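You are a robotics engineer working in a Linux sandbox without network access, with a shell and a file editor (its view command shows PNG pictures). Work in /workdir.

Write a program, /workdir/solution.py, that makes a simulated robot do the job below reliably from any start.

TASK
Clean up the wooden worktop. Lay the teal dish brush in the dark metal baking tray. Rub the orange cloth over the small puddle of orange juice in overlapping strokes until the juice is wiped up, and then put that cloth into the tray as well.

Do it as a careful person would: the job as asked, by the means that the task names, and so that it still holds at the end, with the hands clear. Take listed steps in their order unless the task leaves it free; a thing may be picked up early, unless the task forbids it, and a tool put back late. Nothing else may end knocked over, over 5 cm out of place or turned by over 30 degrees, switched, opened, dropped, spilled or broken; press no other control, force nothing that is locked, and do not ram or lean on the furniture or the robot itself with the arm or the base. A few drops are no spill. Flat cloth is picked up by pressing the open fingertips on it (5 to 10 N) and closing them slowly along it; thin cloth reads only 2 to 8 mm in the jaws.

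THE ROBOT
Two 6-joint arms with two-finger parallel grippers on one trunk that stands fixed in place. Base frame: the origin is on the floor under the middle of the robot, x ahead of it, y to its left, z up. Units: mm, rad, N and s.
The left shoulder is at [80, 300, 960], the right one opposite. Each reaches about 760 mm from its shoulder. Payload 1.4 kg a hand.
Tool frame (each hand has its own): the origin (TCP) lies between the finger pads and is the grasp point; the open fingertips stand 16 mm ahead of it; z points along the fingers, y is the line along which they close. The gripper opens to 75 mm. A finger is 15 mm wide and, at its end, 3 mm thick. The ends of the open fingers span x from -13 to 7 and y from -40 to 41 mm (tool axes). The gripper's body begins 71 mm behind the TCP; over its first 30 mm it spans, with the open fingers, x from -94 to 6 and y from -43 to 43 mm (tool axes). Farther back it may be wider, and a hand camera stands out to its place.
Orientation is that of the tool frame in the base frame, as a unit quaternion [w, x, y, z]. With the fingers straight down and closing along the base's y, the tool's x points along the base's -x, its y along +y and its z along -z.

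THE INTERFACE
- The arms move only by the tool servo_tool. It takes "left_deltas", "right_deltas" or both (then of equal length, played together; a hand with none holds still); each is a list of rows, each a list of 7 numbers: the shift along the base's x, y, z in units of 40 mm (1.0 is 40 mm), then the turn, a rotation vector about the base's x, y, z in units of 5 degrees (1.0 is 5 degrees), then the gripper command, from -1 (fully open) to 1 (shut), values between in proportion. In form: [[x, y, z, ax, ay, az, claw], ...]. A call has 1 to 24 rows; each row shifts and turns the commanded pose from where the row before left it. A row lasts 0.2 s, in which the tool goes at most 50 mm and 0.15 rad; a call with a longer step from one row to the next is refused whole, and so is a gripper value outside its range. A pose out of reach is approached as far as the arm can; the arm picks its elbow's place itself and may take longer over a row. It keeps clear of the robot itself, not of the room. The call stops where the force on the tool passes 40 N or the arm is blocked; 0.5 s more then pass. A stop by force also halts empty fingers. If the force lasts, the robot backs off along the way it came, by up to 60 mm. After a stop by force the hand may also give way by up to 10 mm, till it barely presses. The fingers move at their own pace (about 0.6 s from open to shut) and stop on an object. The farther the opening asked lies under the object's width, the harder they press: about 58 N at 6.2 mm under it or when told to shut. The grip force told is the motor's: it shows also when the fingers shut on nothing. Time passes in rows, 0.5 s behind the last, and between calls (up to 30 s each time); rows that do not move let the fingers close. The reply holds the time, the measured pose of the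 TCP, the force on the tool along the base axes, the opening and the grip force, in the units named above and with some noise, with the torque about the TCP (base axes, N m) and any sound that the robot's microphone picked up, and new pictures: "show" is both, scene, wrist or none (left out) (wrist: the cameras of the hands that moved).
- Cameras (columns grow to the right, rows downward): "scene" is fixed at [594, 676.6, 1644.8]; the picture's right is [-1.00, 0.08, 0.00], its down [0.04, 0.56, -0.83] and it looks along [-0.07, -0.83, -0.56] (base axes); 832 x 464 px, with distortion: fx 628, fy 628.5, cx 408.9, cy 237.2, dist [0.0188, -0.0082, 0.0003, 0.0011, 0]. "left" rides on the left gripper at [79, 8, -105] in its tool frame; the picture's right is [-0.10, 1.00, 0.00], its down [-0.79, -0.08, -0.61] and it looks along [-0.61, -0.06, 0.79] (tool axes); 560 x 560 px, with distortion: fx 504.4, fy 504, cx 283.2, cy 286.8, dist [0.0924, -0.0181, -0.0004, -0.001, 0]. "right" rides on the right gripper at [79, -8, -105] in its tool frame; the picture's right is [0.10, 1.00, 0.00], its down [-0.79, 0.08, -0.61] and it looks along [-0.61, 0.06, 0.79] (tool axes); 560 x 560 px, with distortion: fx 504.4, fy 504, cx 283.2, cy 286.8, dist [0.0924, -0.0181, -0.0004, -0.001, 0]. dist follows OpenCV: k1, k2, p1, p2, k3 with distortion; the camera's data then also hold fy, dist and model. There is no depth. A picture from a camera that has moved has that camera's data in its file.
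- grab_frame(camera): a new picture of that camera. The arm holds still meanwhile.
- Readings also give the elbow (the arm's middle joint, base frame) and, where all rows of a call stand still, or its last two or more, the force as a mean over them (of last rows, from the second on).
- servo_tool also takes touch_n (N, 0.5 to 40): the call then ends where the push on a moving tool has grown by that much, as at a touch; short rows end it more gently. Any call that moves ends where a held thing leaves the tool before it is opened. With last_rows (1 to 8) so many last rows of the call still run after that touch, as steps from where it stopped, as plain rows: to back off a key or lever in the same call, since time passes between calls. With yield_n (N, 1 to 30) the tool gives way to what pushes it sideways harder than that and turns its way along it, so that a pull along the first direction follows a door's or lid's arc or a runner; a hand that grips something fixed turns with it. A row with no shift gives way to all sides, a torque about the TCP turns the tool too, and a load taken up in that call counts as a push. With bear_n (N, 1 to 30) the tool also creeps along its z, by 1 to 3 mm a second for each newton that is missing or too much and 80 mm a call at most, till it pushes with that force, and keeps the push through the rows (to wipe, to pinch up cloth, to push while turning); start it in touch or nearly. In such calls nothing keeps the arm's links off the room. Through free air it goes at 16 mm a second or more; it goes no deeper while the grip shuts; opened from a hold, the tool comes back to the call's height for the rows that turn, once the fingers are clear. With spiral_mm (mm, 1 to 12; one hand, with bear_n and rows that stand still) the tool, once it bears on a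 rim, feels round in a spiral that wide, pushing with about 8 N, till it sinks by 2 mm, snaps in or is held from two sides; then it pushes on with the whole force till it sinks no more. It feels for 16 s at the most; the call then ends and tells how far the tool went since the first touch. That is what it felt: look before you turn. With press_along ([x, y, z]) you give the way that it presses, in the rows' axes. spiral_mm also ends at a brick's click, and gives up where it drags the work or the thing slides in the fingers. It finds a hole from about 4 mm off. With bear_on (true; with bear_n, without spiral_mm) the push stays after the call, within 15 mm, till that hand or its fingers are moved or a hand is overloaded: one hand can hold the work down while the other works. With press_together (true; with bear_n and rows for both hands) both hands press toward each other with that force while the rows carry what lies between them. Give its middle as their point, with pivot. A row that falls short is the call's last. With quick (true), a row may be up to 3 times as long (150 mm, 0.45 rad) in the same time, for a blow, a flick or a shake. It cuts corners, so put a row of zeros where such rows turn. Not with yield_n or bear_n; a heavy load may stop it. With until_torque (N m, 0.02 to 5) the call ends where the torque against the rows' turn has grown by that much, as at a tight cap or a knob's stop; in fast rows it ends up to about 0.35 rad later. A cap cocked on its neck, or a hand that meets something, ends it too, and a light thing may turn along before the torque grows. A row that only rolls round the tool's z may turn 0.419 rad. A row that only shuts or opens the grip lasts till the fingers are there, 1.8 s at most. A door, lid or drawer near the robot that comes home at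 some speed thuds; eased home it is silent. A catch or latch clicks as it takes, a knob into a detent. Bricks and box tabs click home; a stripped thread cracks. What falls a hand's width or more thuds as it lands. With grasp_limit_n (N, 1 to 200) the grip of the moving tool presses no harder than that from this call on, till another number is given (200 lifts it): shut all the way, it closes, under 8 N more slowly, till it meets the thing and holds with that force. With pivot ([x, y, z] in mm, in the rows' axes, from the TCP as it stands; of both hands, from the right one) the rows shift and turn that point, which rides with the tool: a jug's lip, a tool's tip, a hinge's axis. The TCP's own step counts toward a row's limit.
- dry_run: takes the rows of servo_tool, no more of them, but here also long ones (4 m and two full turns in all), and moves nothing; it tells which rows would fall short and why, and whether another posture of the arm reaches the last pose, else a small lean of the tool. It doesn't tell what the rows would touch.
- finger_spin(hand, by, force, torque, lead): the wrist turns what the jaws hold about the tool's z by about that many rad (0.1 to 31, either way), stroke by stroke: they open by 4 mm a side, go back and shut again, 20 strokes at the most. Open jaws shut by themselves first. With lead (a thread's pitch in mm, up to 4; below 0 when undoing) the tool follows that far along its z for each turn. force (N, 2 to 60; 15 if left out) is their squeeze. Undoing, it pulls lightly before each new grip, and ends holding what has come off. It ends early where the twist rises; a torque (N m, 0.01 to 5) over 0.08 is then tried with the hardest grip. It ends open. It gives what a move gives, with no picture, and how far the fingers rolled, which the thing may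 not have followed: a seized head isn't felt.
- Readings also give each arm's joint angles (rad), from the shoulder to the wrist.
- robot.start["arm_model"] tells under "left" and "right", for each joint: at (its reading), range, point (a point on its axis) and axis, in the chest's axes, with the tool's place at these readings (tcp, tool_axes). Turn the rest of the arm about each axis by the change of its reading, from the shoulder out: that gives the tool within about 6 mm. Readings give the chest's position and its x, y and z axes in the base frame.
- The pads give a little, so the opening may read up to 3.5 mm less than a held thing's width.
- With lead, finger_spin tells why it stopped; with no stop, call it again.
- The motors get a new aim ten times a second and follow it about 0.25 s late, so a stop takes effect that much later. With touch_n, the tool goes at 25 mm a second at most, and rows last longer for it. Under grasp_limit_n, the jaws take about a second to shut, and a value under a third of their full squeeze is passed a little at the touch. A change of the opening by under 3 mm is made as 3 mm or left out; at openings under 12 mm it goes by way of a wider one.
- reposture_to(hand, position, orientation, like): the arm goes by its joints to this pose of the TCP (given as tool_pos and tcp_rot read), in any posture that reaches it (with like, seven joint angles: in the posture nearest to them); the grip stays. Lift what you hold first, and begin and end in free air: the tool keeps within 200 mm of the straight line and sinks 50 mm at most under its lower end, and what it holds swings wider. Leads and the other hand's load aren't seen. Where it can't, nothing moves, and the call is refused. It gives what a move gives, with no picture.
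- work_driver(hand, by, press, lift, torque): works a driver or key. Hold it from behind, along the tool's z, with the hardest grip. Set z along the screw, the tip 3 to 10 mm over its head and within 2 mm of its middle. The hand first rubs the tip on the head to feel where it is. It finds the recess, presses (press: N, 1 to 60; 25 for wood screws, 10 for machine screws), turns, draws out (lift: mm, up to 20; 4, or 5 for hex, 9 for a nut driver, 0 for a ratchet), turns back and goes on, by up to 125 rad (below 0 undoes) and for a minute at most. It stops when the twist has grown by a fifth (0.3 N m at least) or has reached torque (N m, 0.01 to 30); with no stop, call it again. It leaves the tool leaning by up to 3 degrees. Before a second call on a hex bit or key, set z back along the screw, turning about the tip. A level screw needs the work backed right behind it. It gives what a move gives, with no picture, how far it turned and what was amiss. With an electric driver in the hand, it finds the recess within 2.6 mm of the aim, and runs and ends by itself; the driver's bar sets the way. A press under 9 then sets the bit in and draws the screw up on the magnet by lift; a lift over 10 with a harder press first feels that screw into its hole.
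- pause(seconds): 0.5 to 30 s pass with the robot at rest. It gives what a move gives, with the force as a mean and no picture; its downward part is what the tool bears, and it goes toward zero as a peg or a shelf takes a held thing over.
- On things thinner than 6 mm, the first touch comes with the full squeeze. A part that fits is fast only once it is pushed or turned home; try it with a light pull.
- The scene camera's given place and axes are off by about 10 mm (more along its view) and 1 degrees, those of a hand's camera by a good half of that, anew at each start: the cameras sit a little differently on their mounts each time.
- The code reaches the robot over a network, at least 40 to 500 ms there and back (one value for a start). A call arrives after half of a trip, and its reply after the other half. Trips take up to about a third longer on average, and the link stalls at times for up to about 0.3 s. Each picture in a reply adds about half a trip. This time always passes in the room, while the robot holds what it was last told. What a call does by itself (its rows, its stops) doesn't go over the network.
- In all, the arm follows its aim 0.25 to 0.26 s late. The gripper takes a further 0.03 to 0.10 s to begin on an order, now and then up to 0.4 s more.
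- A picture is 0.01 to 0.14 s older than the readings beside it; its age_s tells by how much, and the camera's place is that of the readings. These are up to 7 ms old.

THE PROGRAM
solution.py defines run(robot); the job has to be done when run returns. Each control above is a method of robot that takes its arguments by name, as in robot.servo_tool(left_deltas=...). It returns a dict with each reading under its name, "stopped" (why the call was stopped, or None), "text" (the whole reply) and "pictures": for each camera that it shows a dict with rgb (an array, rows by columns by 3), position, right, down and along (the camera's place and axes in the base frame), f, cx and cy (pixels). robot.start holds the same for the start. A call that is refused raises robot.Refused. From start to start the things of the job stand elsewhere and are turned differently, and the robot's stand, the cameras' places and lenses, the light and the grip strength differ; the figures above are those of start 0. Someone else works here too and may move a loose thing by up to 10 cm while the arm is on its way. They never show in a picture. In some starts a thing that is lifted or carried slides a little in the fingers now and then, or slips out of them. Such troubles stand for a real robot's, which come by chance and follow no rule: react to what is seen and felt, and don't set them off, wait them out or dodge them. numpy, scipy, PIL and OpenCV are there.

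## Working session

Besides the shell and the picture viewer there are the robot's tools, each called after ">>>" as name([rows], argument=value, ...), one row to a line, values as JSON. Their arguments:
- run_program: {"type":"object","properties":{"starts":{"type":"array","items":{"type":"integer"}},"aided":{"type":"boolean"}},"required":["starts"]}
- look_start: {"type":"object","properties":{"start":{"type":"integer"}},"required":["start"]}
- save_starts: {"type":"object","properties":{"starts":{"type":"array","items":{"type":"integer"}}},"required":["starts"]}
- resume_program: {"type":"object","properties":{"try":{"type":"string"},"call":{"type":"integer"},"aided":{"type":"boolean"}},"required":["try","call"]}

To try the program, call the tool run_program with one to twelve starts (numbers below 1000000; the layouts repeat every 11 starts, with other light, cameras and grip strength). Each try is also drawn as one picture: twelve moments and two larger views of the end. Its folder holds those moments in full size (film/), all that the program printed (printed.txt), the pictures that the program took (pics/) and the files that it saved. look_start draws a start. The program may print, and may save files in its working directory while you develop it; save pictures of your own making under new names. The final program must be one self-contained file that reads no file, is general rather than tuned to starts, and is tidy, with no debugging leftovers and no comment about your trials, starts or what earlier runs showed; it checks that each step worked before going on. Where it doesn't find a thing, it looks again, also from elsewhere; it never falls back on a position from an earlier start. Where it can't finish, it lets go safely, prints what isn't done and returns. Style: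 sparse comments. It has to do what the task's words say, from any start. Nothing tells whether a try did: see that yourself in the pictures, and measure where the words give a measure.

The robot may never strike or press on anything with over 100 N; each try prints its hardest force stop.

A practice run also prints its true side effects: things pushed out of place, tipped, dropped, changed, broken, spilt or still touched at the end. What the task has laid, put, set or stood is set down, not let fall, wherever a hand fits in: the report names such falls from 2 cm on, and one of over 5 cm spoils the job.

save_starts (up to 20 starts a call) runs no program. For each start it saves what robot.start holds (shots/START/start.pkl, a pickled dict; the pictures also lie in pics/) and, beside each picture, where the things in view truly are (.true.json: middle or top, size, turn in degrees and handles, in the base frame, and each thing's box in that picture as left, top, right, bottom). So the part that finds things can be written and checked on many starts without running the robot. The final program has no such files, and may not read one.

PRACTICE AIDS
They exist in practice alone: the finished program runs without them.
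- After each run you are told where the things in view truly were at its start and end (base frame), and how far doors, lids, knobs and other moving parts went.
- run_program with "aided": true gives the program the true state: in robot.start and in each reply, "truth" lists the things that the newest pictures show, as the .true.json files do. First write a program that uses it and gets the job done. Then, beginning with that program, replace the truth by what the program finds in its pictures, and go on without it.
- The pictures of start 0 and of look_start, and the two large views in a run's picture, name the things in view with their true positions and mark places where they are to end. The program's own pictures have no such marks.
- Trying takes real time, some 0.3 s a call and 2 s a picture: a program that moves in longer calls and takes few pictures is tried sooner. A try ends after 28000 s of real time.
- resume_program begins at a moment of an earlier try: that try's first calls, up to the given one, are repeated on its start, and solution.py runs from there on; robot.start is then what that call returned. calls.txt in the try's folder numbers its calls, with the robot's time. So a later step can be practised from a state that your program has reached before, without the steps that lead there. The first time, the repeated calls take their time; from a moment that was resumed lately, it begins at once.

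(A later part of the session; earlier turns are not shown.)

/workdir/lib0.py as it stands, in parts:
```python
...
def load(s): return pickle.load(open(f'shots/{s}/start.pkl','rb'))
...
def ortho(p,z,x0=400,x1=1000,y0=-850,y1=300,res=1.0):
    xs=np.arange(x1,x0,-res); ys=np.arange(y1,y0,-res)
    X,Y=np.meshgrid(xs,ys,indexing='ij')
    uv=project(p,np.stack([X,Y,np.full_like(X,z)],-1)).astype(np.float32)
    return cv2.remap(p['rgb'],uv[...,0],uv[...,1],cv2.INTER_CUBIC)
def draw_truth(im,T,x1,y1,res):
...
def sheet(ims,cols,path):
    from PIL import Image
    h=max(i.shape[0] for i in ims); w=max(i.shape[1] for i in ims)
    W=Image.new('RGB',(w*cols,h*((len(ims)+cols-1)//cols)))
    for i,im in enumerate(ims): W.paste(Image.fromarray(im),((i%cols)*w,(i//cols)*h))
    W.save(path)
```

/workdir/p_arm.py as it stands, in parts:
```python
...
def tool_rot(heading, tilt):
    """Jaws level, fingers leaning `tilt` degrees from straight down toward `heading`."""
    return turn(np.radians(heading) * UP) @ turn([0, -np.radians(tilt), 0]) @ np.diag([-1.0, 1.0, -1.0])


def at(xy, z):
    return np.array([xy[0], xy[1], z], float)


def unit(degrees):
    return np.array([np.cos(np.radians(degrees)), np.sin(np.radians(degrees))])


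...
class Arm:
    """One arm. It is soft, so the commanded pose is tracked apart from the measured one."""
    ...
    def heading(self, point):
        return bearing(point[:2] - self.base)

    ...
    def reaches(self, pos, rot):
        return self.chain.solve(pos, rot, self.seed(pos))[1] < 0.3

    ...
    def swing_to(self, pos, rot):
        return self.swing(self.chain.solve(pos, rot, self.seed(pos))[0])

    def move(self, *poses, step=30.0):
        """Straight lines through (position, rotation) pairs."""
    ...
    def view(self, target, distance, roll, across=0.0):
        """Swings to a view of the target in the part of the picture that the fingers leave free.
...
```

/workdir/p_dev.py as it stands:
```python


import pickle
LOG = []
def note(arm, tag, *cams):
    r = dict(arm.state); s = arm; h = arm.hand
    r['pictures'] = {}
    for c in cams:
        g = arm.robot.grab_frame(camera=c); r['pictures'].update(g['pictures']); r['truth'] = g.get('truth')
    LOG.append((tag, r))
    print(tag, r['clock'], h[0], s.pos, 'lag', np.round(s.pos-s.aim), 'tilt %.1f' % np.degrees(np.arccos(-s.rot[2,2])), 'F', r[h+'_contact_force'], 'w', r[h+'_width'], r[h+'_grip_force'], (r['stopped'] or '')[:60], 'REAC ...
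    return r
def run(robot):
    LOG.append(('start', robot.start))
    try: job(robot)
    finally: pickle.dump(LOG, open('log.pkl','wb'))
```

View /workdir/pics/a.png

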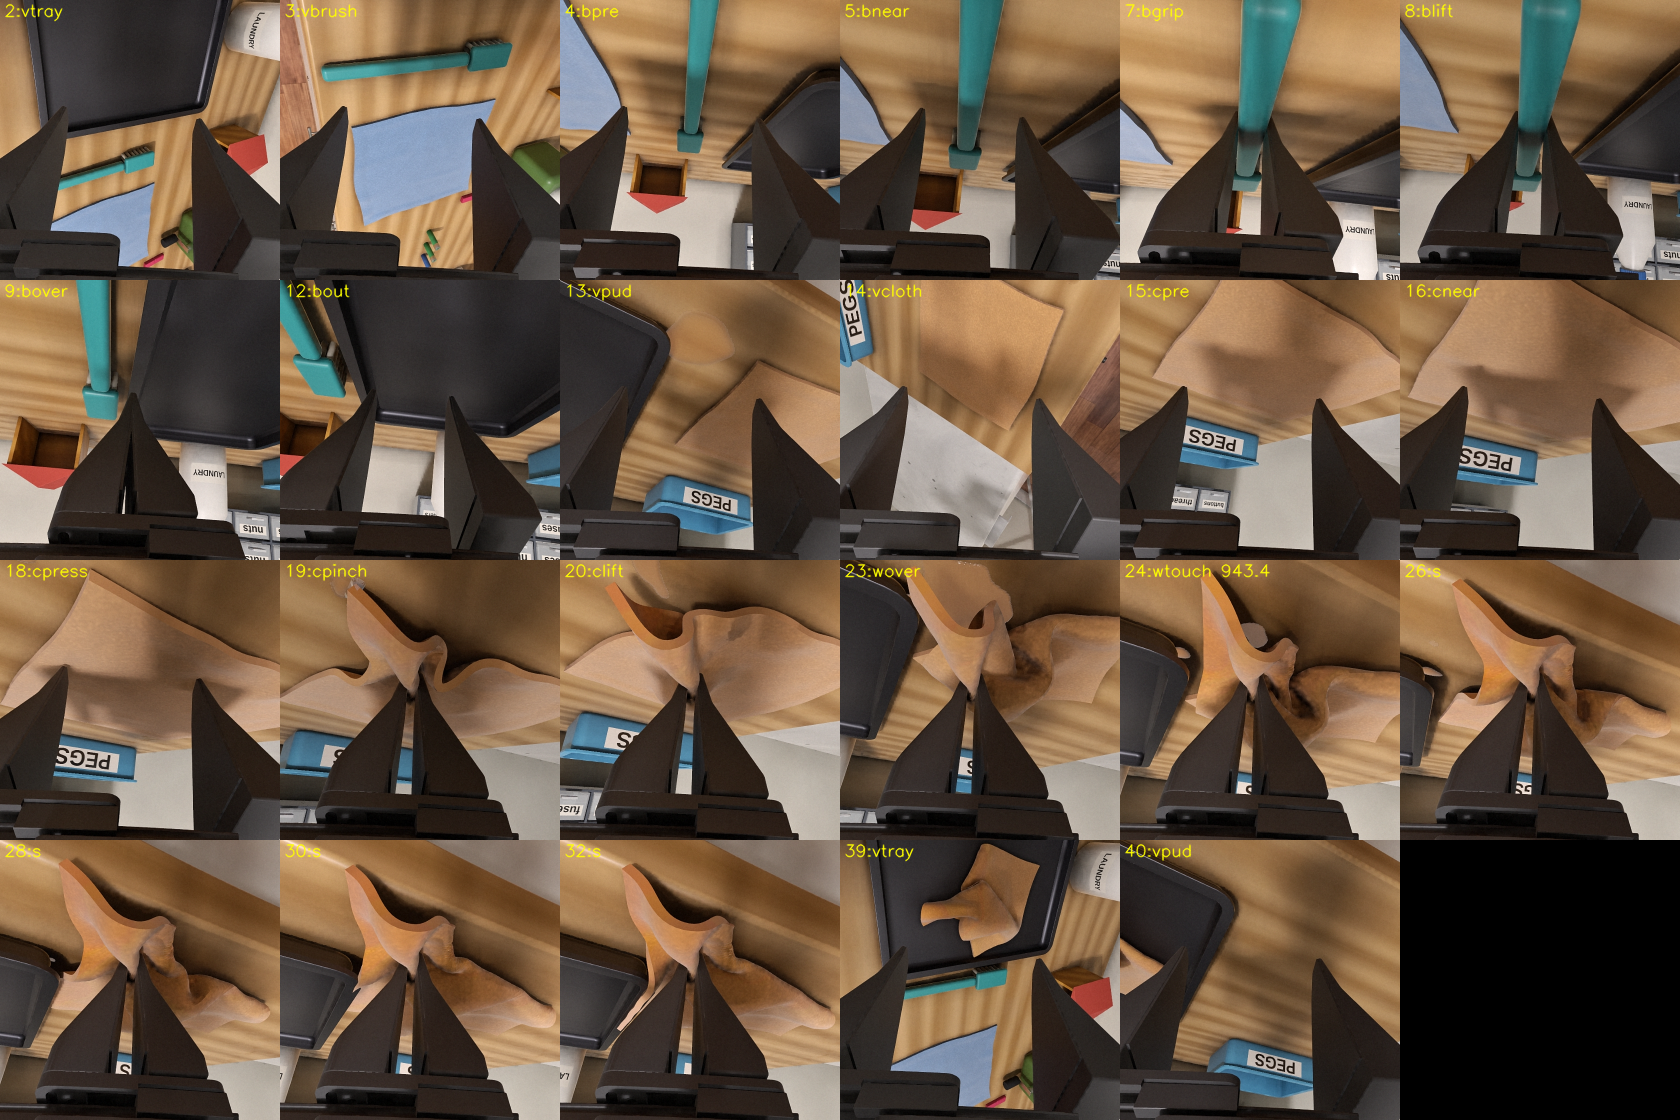

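View /workdir/pics/b.png

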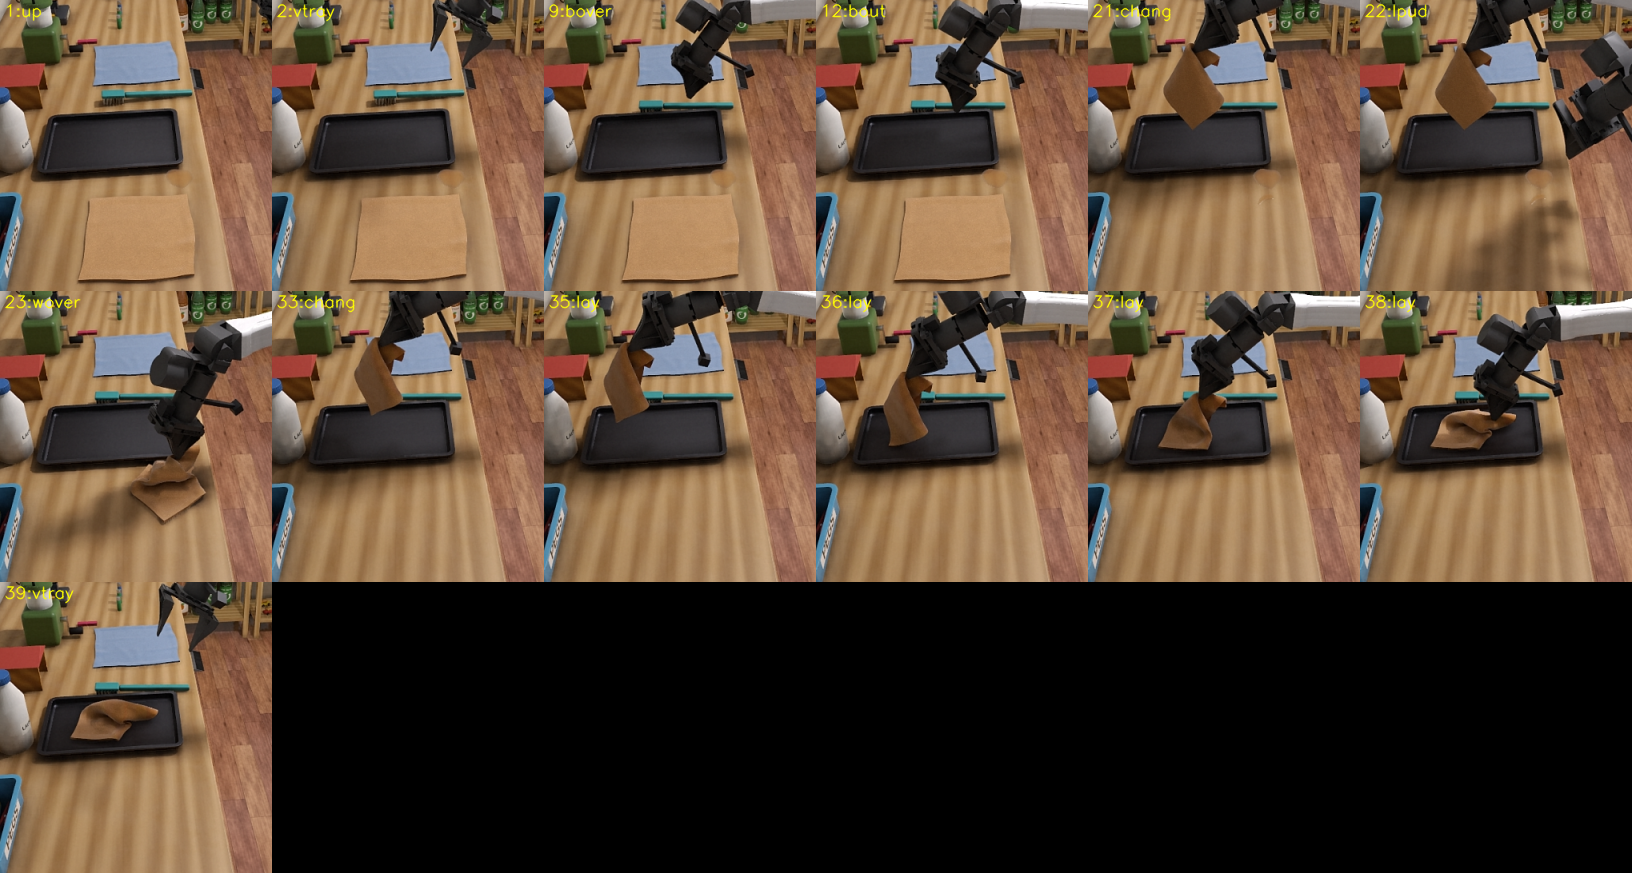

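```bash
cd /workdir; python3 -c "
from lib0 import *
L=pickle.load(open('runs/007_start0/log.pkl','rb'))
print(L[9][1]['stopped']); print([l for l in L[9][1]['text'].split('\n') if 'sound' in l or 'hear' in l])
print(L[19][1]['text'][-700:])
ims=[L[13][1]['pictures']['right']['rgb'][:330],L[22][1]['pictures']['left']['rgb'][:330],L[34][1]['pictures']['left']['rgb'][:330]]
sheet(ims,3,'pics/a.png')
"
```

```text
stopped in row 7 (right hand): the held thing left the tool; the commanded pose is now the measured one
[]
, 0.11, 0.14]
left_ft_torque: [-0.03, 0.01, 0.0]
left_width: 75.0
left_grip_force: 0.1
left_joint angles: [0.014, 0.01, 0.0, 1.587, 1.199, 1.573, 0.01]
left_elbow: [83.0, 299.9, 1224.0]
right_tool_pos: [574.3, -28.0, 941.1]
right_tcp_rot: [0.292, -0.228, 0.926, 0.075]
right_contact_force: [-6.0, -3.6, 1.3]
right_mean force: [-4.56, -2.12, 2.06]
right_ft_torque: [0.06, -0.07, -0.04]
right_width: 5.3
right_grip_force: 13.8
right_joint angles: [0.485, 0.929, 0.0, 0.702, 0.899, 1.567, 0.005]
right_elbow: [265.1, -192.1, 1118.0]
right joints allow a turn about the tool's z of: [2.094, -2.094]
chest position: [-0.1, 0.1, 960.1]
chest axes: [[1.0, 0.0, 0.0001], [0.0, 1.0, 0.0], [-0.0001, 0.0, 1.0]]
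```

View /workdir/pics/a.png

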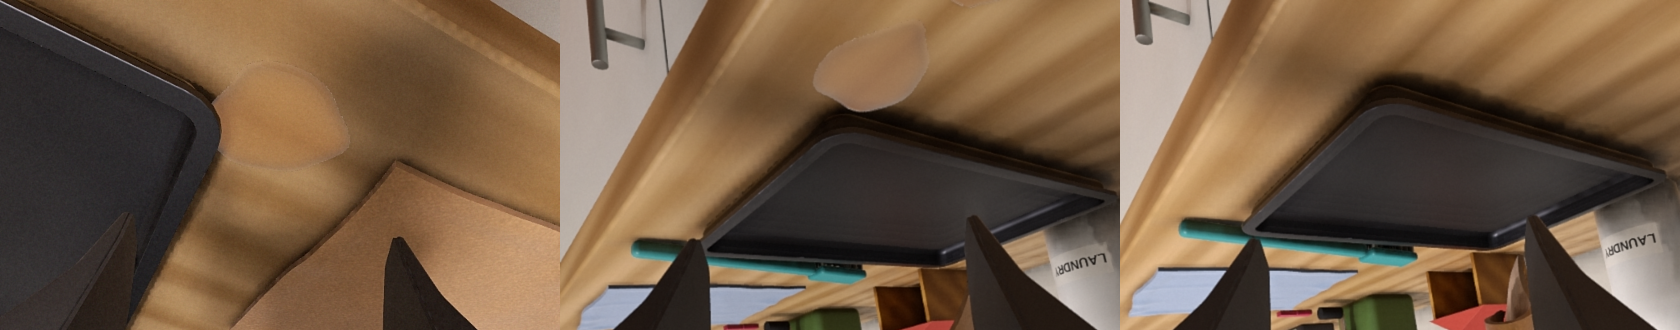

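```bash
cd /workdir; python3 -c "
from lib0 import *
L=pickle.load(open('runs/007_start0/log.pkl','rb'))
ims=[]
for k,c,z in ((2,'right',940),(3,'right',940),(4,'right',935),(12,'right',940),(13,'right',922),(14,'right',925),(15,'right',925),(22,'left',922)):
    r=L[k][1]; y1=200 if k>12 else -100
    o=draw_truth(ortho(r['pictures'][c],z,440,880,y1-480,y1,1.2),r['truth'],880,y1,1.2)
    cv2.putText(o,L[k][0],(4,16),0,0.55,(255,255,0),1); ims.append(o)
sheet(ims,4,'pics/a.png')
"
```

```text
(no output)
```

View /workdir/pics/a.png

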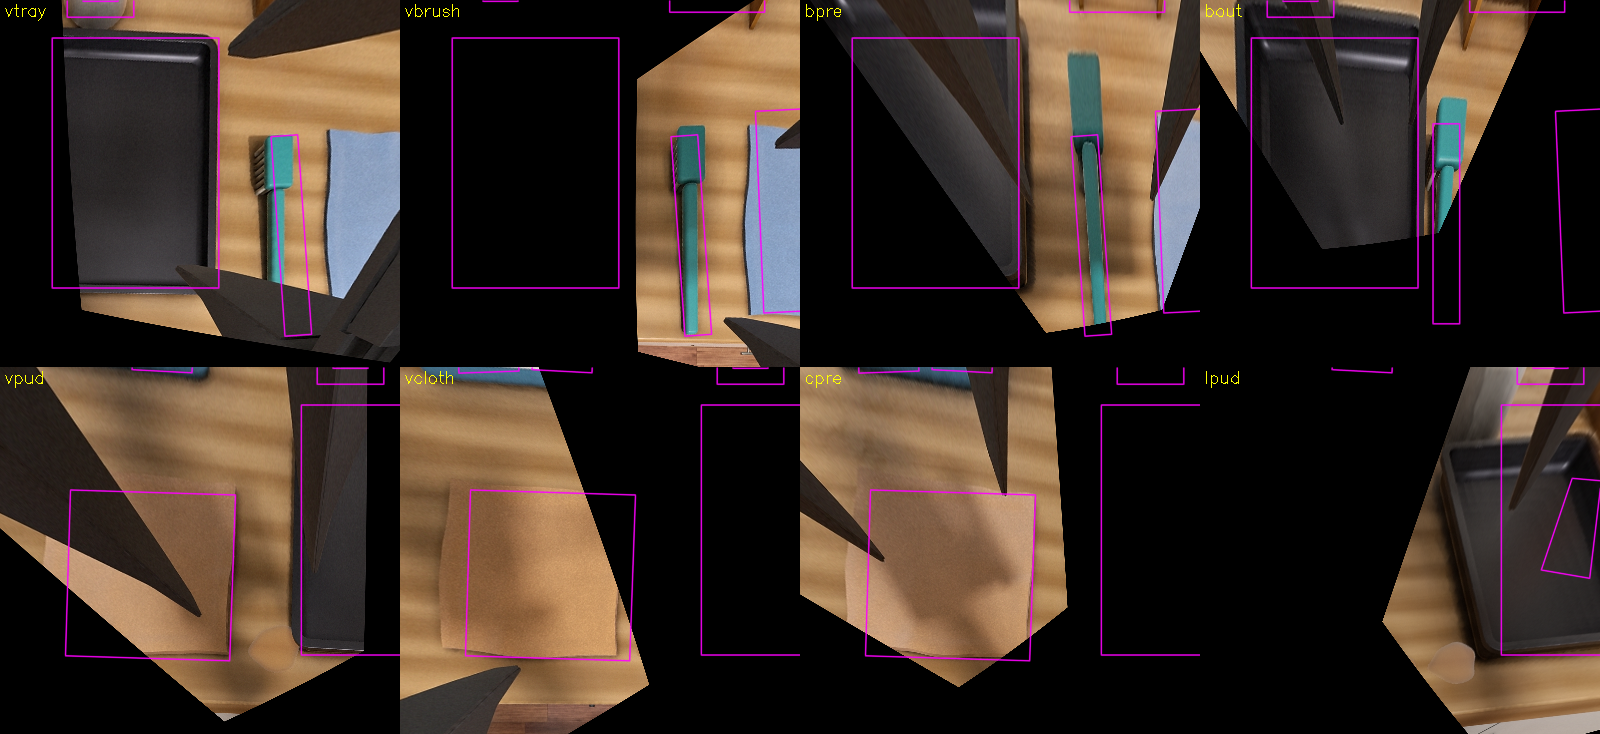

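```bash
cd /workdir; cp p_exp.py p_exp_full.py; cat > p_exp.py <<'E'
def job(robot):
    a=Arm(robot,'right'); b=Arm(robot,'left')
    T={t['name']:t for t in robot.start['truth']}
    tray=np.array(T['baking tray']['centre'][:2]); cloth=np.array(T['orange face cloth']['centre'][:2])
    br=np.array(T['dish brush']['centre'][:2]); yaw=(T['dish brush']['yaw']+90)%180-90
    pud=tray+[-145,130]
    for arm in (a,b): arm.move((at(arm.pos-[25,0,0],1040),tool_rot(0,20)))
    note(a,'up','scene')
    a.view(at(tray+[-20,35],930),440,1.6); note(a,'vtray','right')
    a.view(at(br,930),330,1.6,yaw); note(a,'vbrush','right')
    g=br-35*unit(yaw); goal=tray+[-35,-45]
    tilt=next((t for t in range(24,44) if all(a.reaches(at(p,z),tool_rot(h,t)) for p,h,z in ((g,yaw,985),(goal,0,965)))),44)
    R=tool_rot(yaw,tilt); R0=tool_rot(0,tilt)
    a.view(at(br-60*unit(yaw),930),260,0,yaw+90); note(a,'vbrush0','right')
    a.swing_to(at(g,940)-85*R[:,2],R); note(a,'bpre','right')
    a.opening=55
    a.move((at(g,968),R),step=15); note(a,'bnear','right','scene')
    a.move((at(g,940)-85*R[:,2],R)); a.opening=75
    a.view(at(tray+[-140,0],930),280,0,90); note(a,'vtray0','right','scene')
    a.view(at(pud,920),230,0,a.heading(pud)+90); note(a,'vpud','right')
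    a.view(at(cloth+[-30,-30],920),400,1.6); note(a,'vcloth','right')
    P=cloth+[-50,-50]; h=a.heading(P)
    tilt=next((t for t in range(24,44) if a.reaches(at(P,960),tool_rot(h,t))),44)
    R=tool_rot(h,tilt)
    a.view(at(P,920),280,0,h+90); note(a,'vcloth0','right')
    a.swing_to(at(P,945)-70*R[:,2],R); note(a,'cpre','right')
    a.move((at(P,965),R),step=15); note(a,'cnear','right')
    a.move((at(P,945)-70*R[:,2],R))
    hang=at(tray+[-20,0],1175); a.swing_to(hang,tool_rot(a.heading(hang),70))
    b.view(at(pud,920),300,0,b.heading(pud)+90); note(b,'lpud','left','scene')
E
cat p_arm.py p_dev.py p_exp.py > solution.py; python3 fake.py 3 | cut -c1-70
```

```text
up 1.9 r [ 282.1 -300.1 1040. ] lag [-0.  0.  0.] tilt 20.0 F [1.2, -0
vtray 7.3 r [ 448.9 -162.3 1197. ] lag [ 0. -0.  0.] tilt 35.6 F [1.2,
vbrush 9.4 r [ 469.2 -346.6 1122.9] lag [-0.  0. -0.] tilt 25.3 F [1.2
vbrush0 12.3 r [ 444.4 -328.5 1062. ] lag [-0. -0. -0.] tilt 16.9 F [1
bpre 14.0 r [ 476.1 -316.2 1015.1] lag [ 0. -0.  0.] tilt 28.0 F [1.2,
bnear 15.7 r [ 513.3 -330.5  968. ] lag [-0. -0.  0.] tilt 28.0 F [1.2
vtray0 18.7 r [ 436.7 -189.6 1075.1] lag [ 0. -0. -0.] tilt 19.6 F [1.
vpud 20.6 r [ 458.5  -48.1 1025.8] lag [ 0. -0.  0.] tilt 20.4 F [1.2,
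vcloth 24.5 r [ 456.8   -4.5 1163. ] lag [-0. -0.  0.] tilt 36.1 F [1.
vcloth0 28.4 r [ 454.4   16.3 1049.7] lag [ 0.  0. -0.] tilt 30.8 F [1
cpre 29.9 r [493.5  44.6 999.4] lag [-0.  0. -0.] tilt 39.0 F [1.2, -0
cnear 31.4 r [528.  72. 965.] lag [0. 0. 0.] tilt 39.0 F [1.2, -0.5, 0
lpud 38.1 l [ 415.5   22.7 1072.6] lag [ 0. -0. -0.] tilt 24.9 F [-0.7
```

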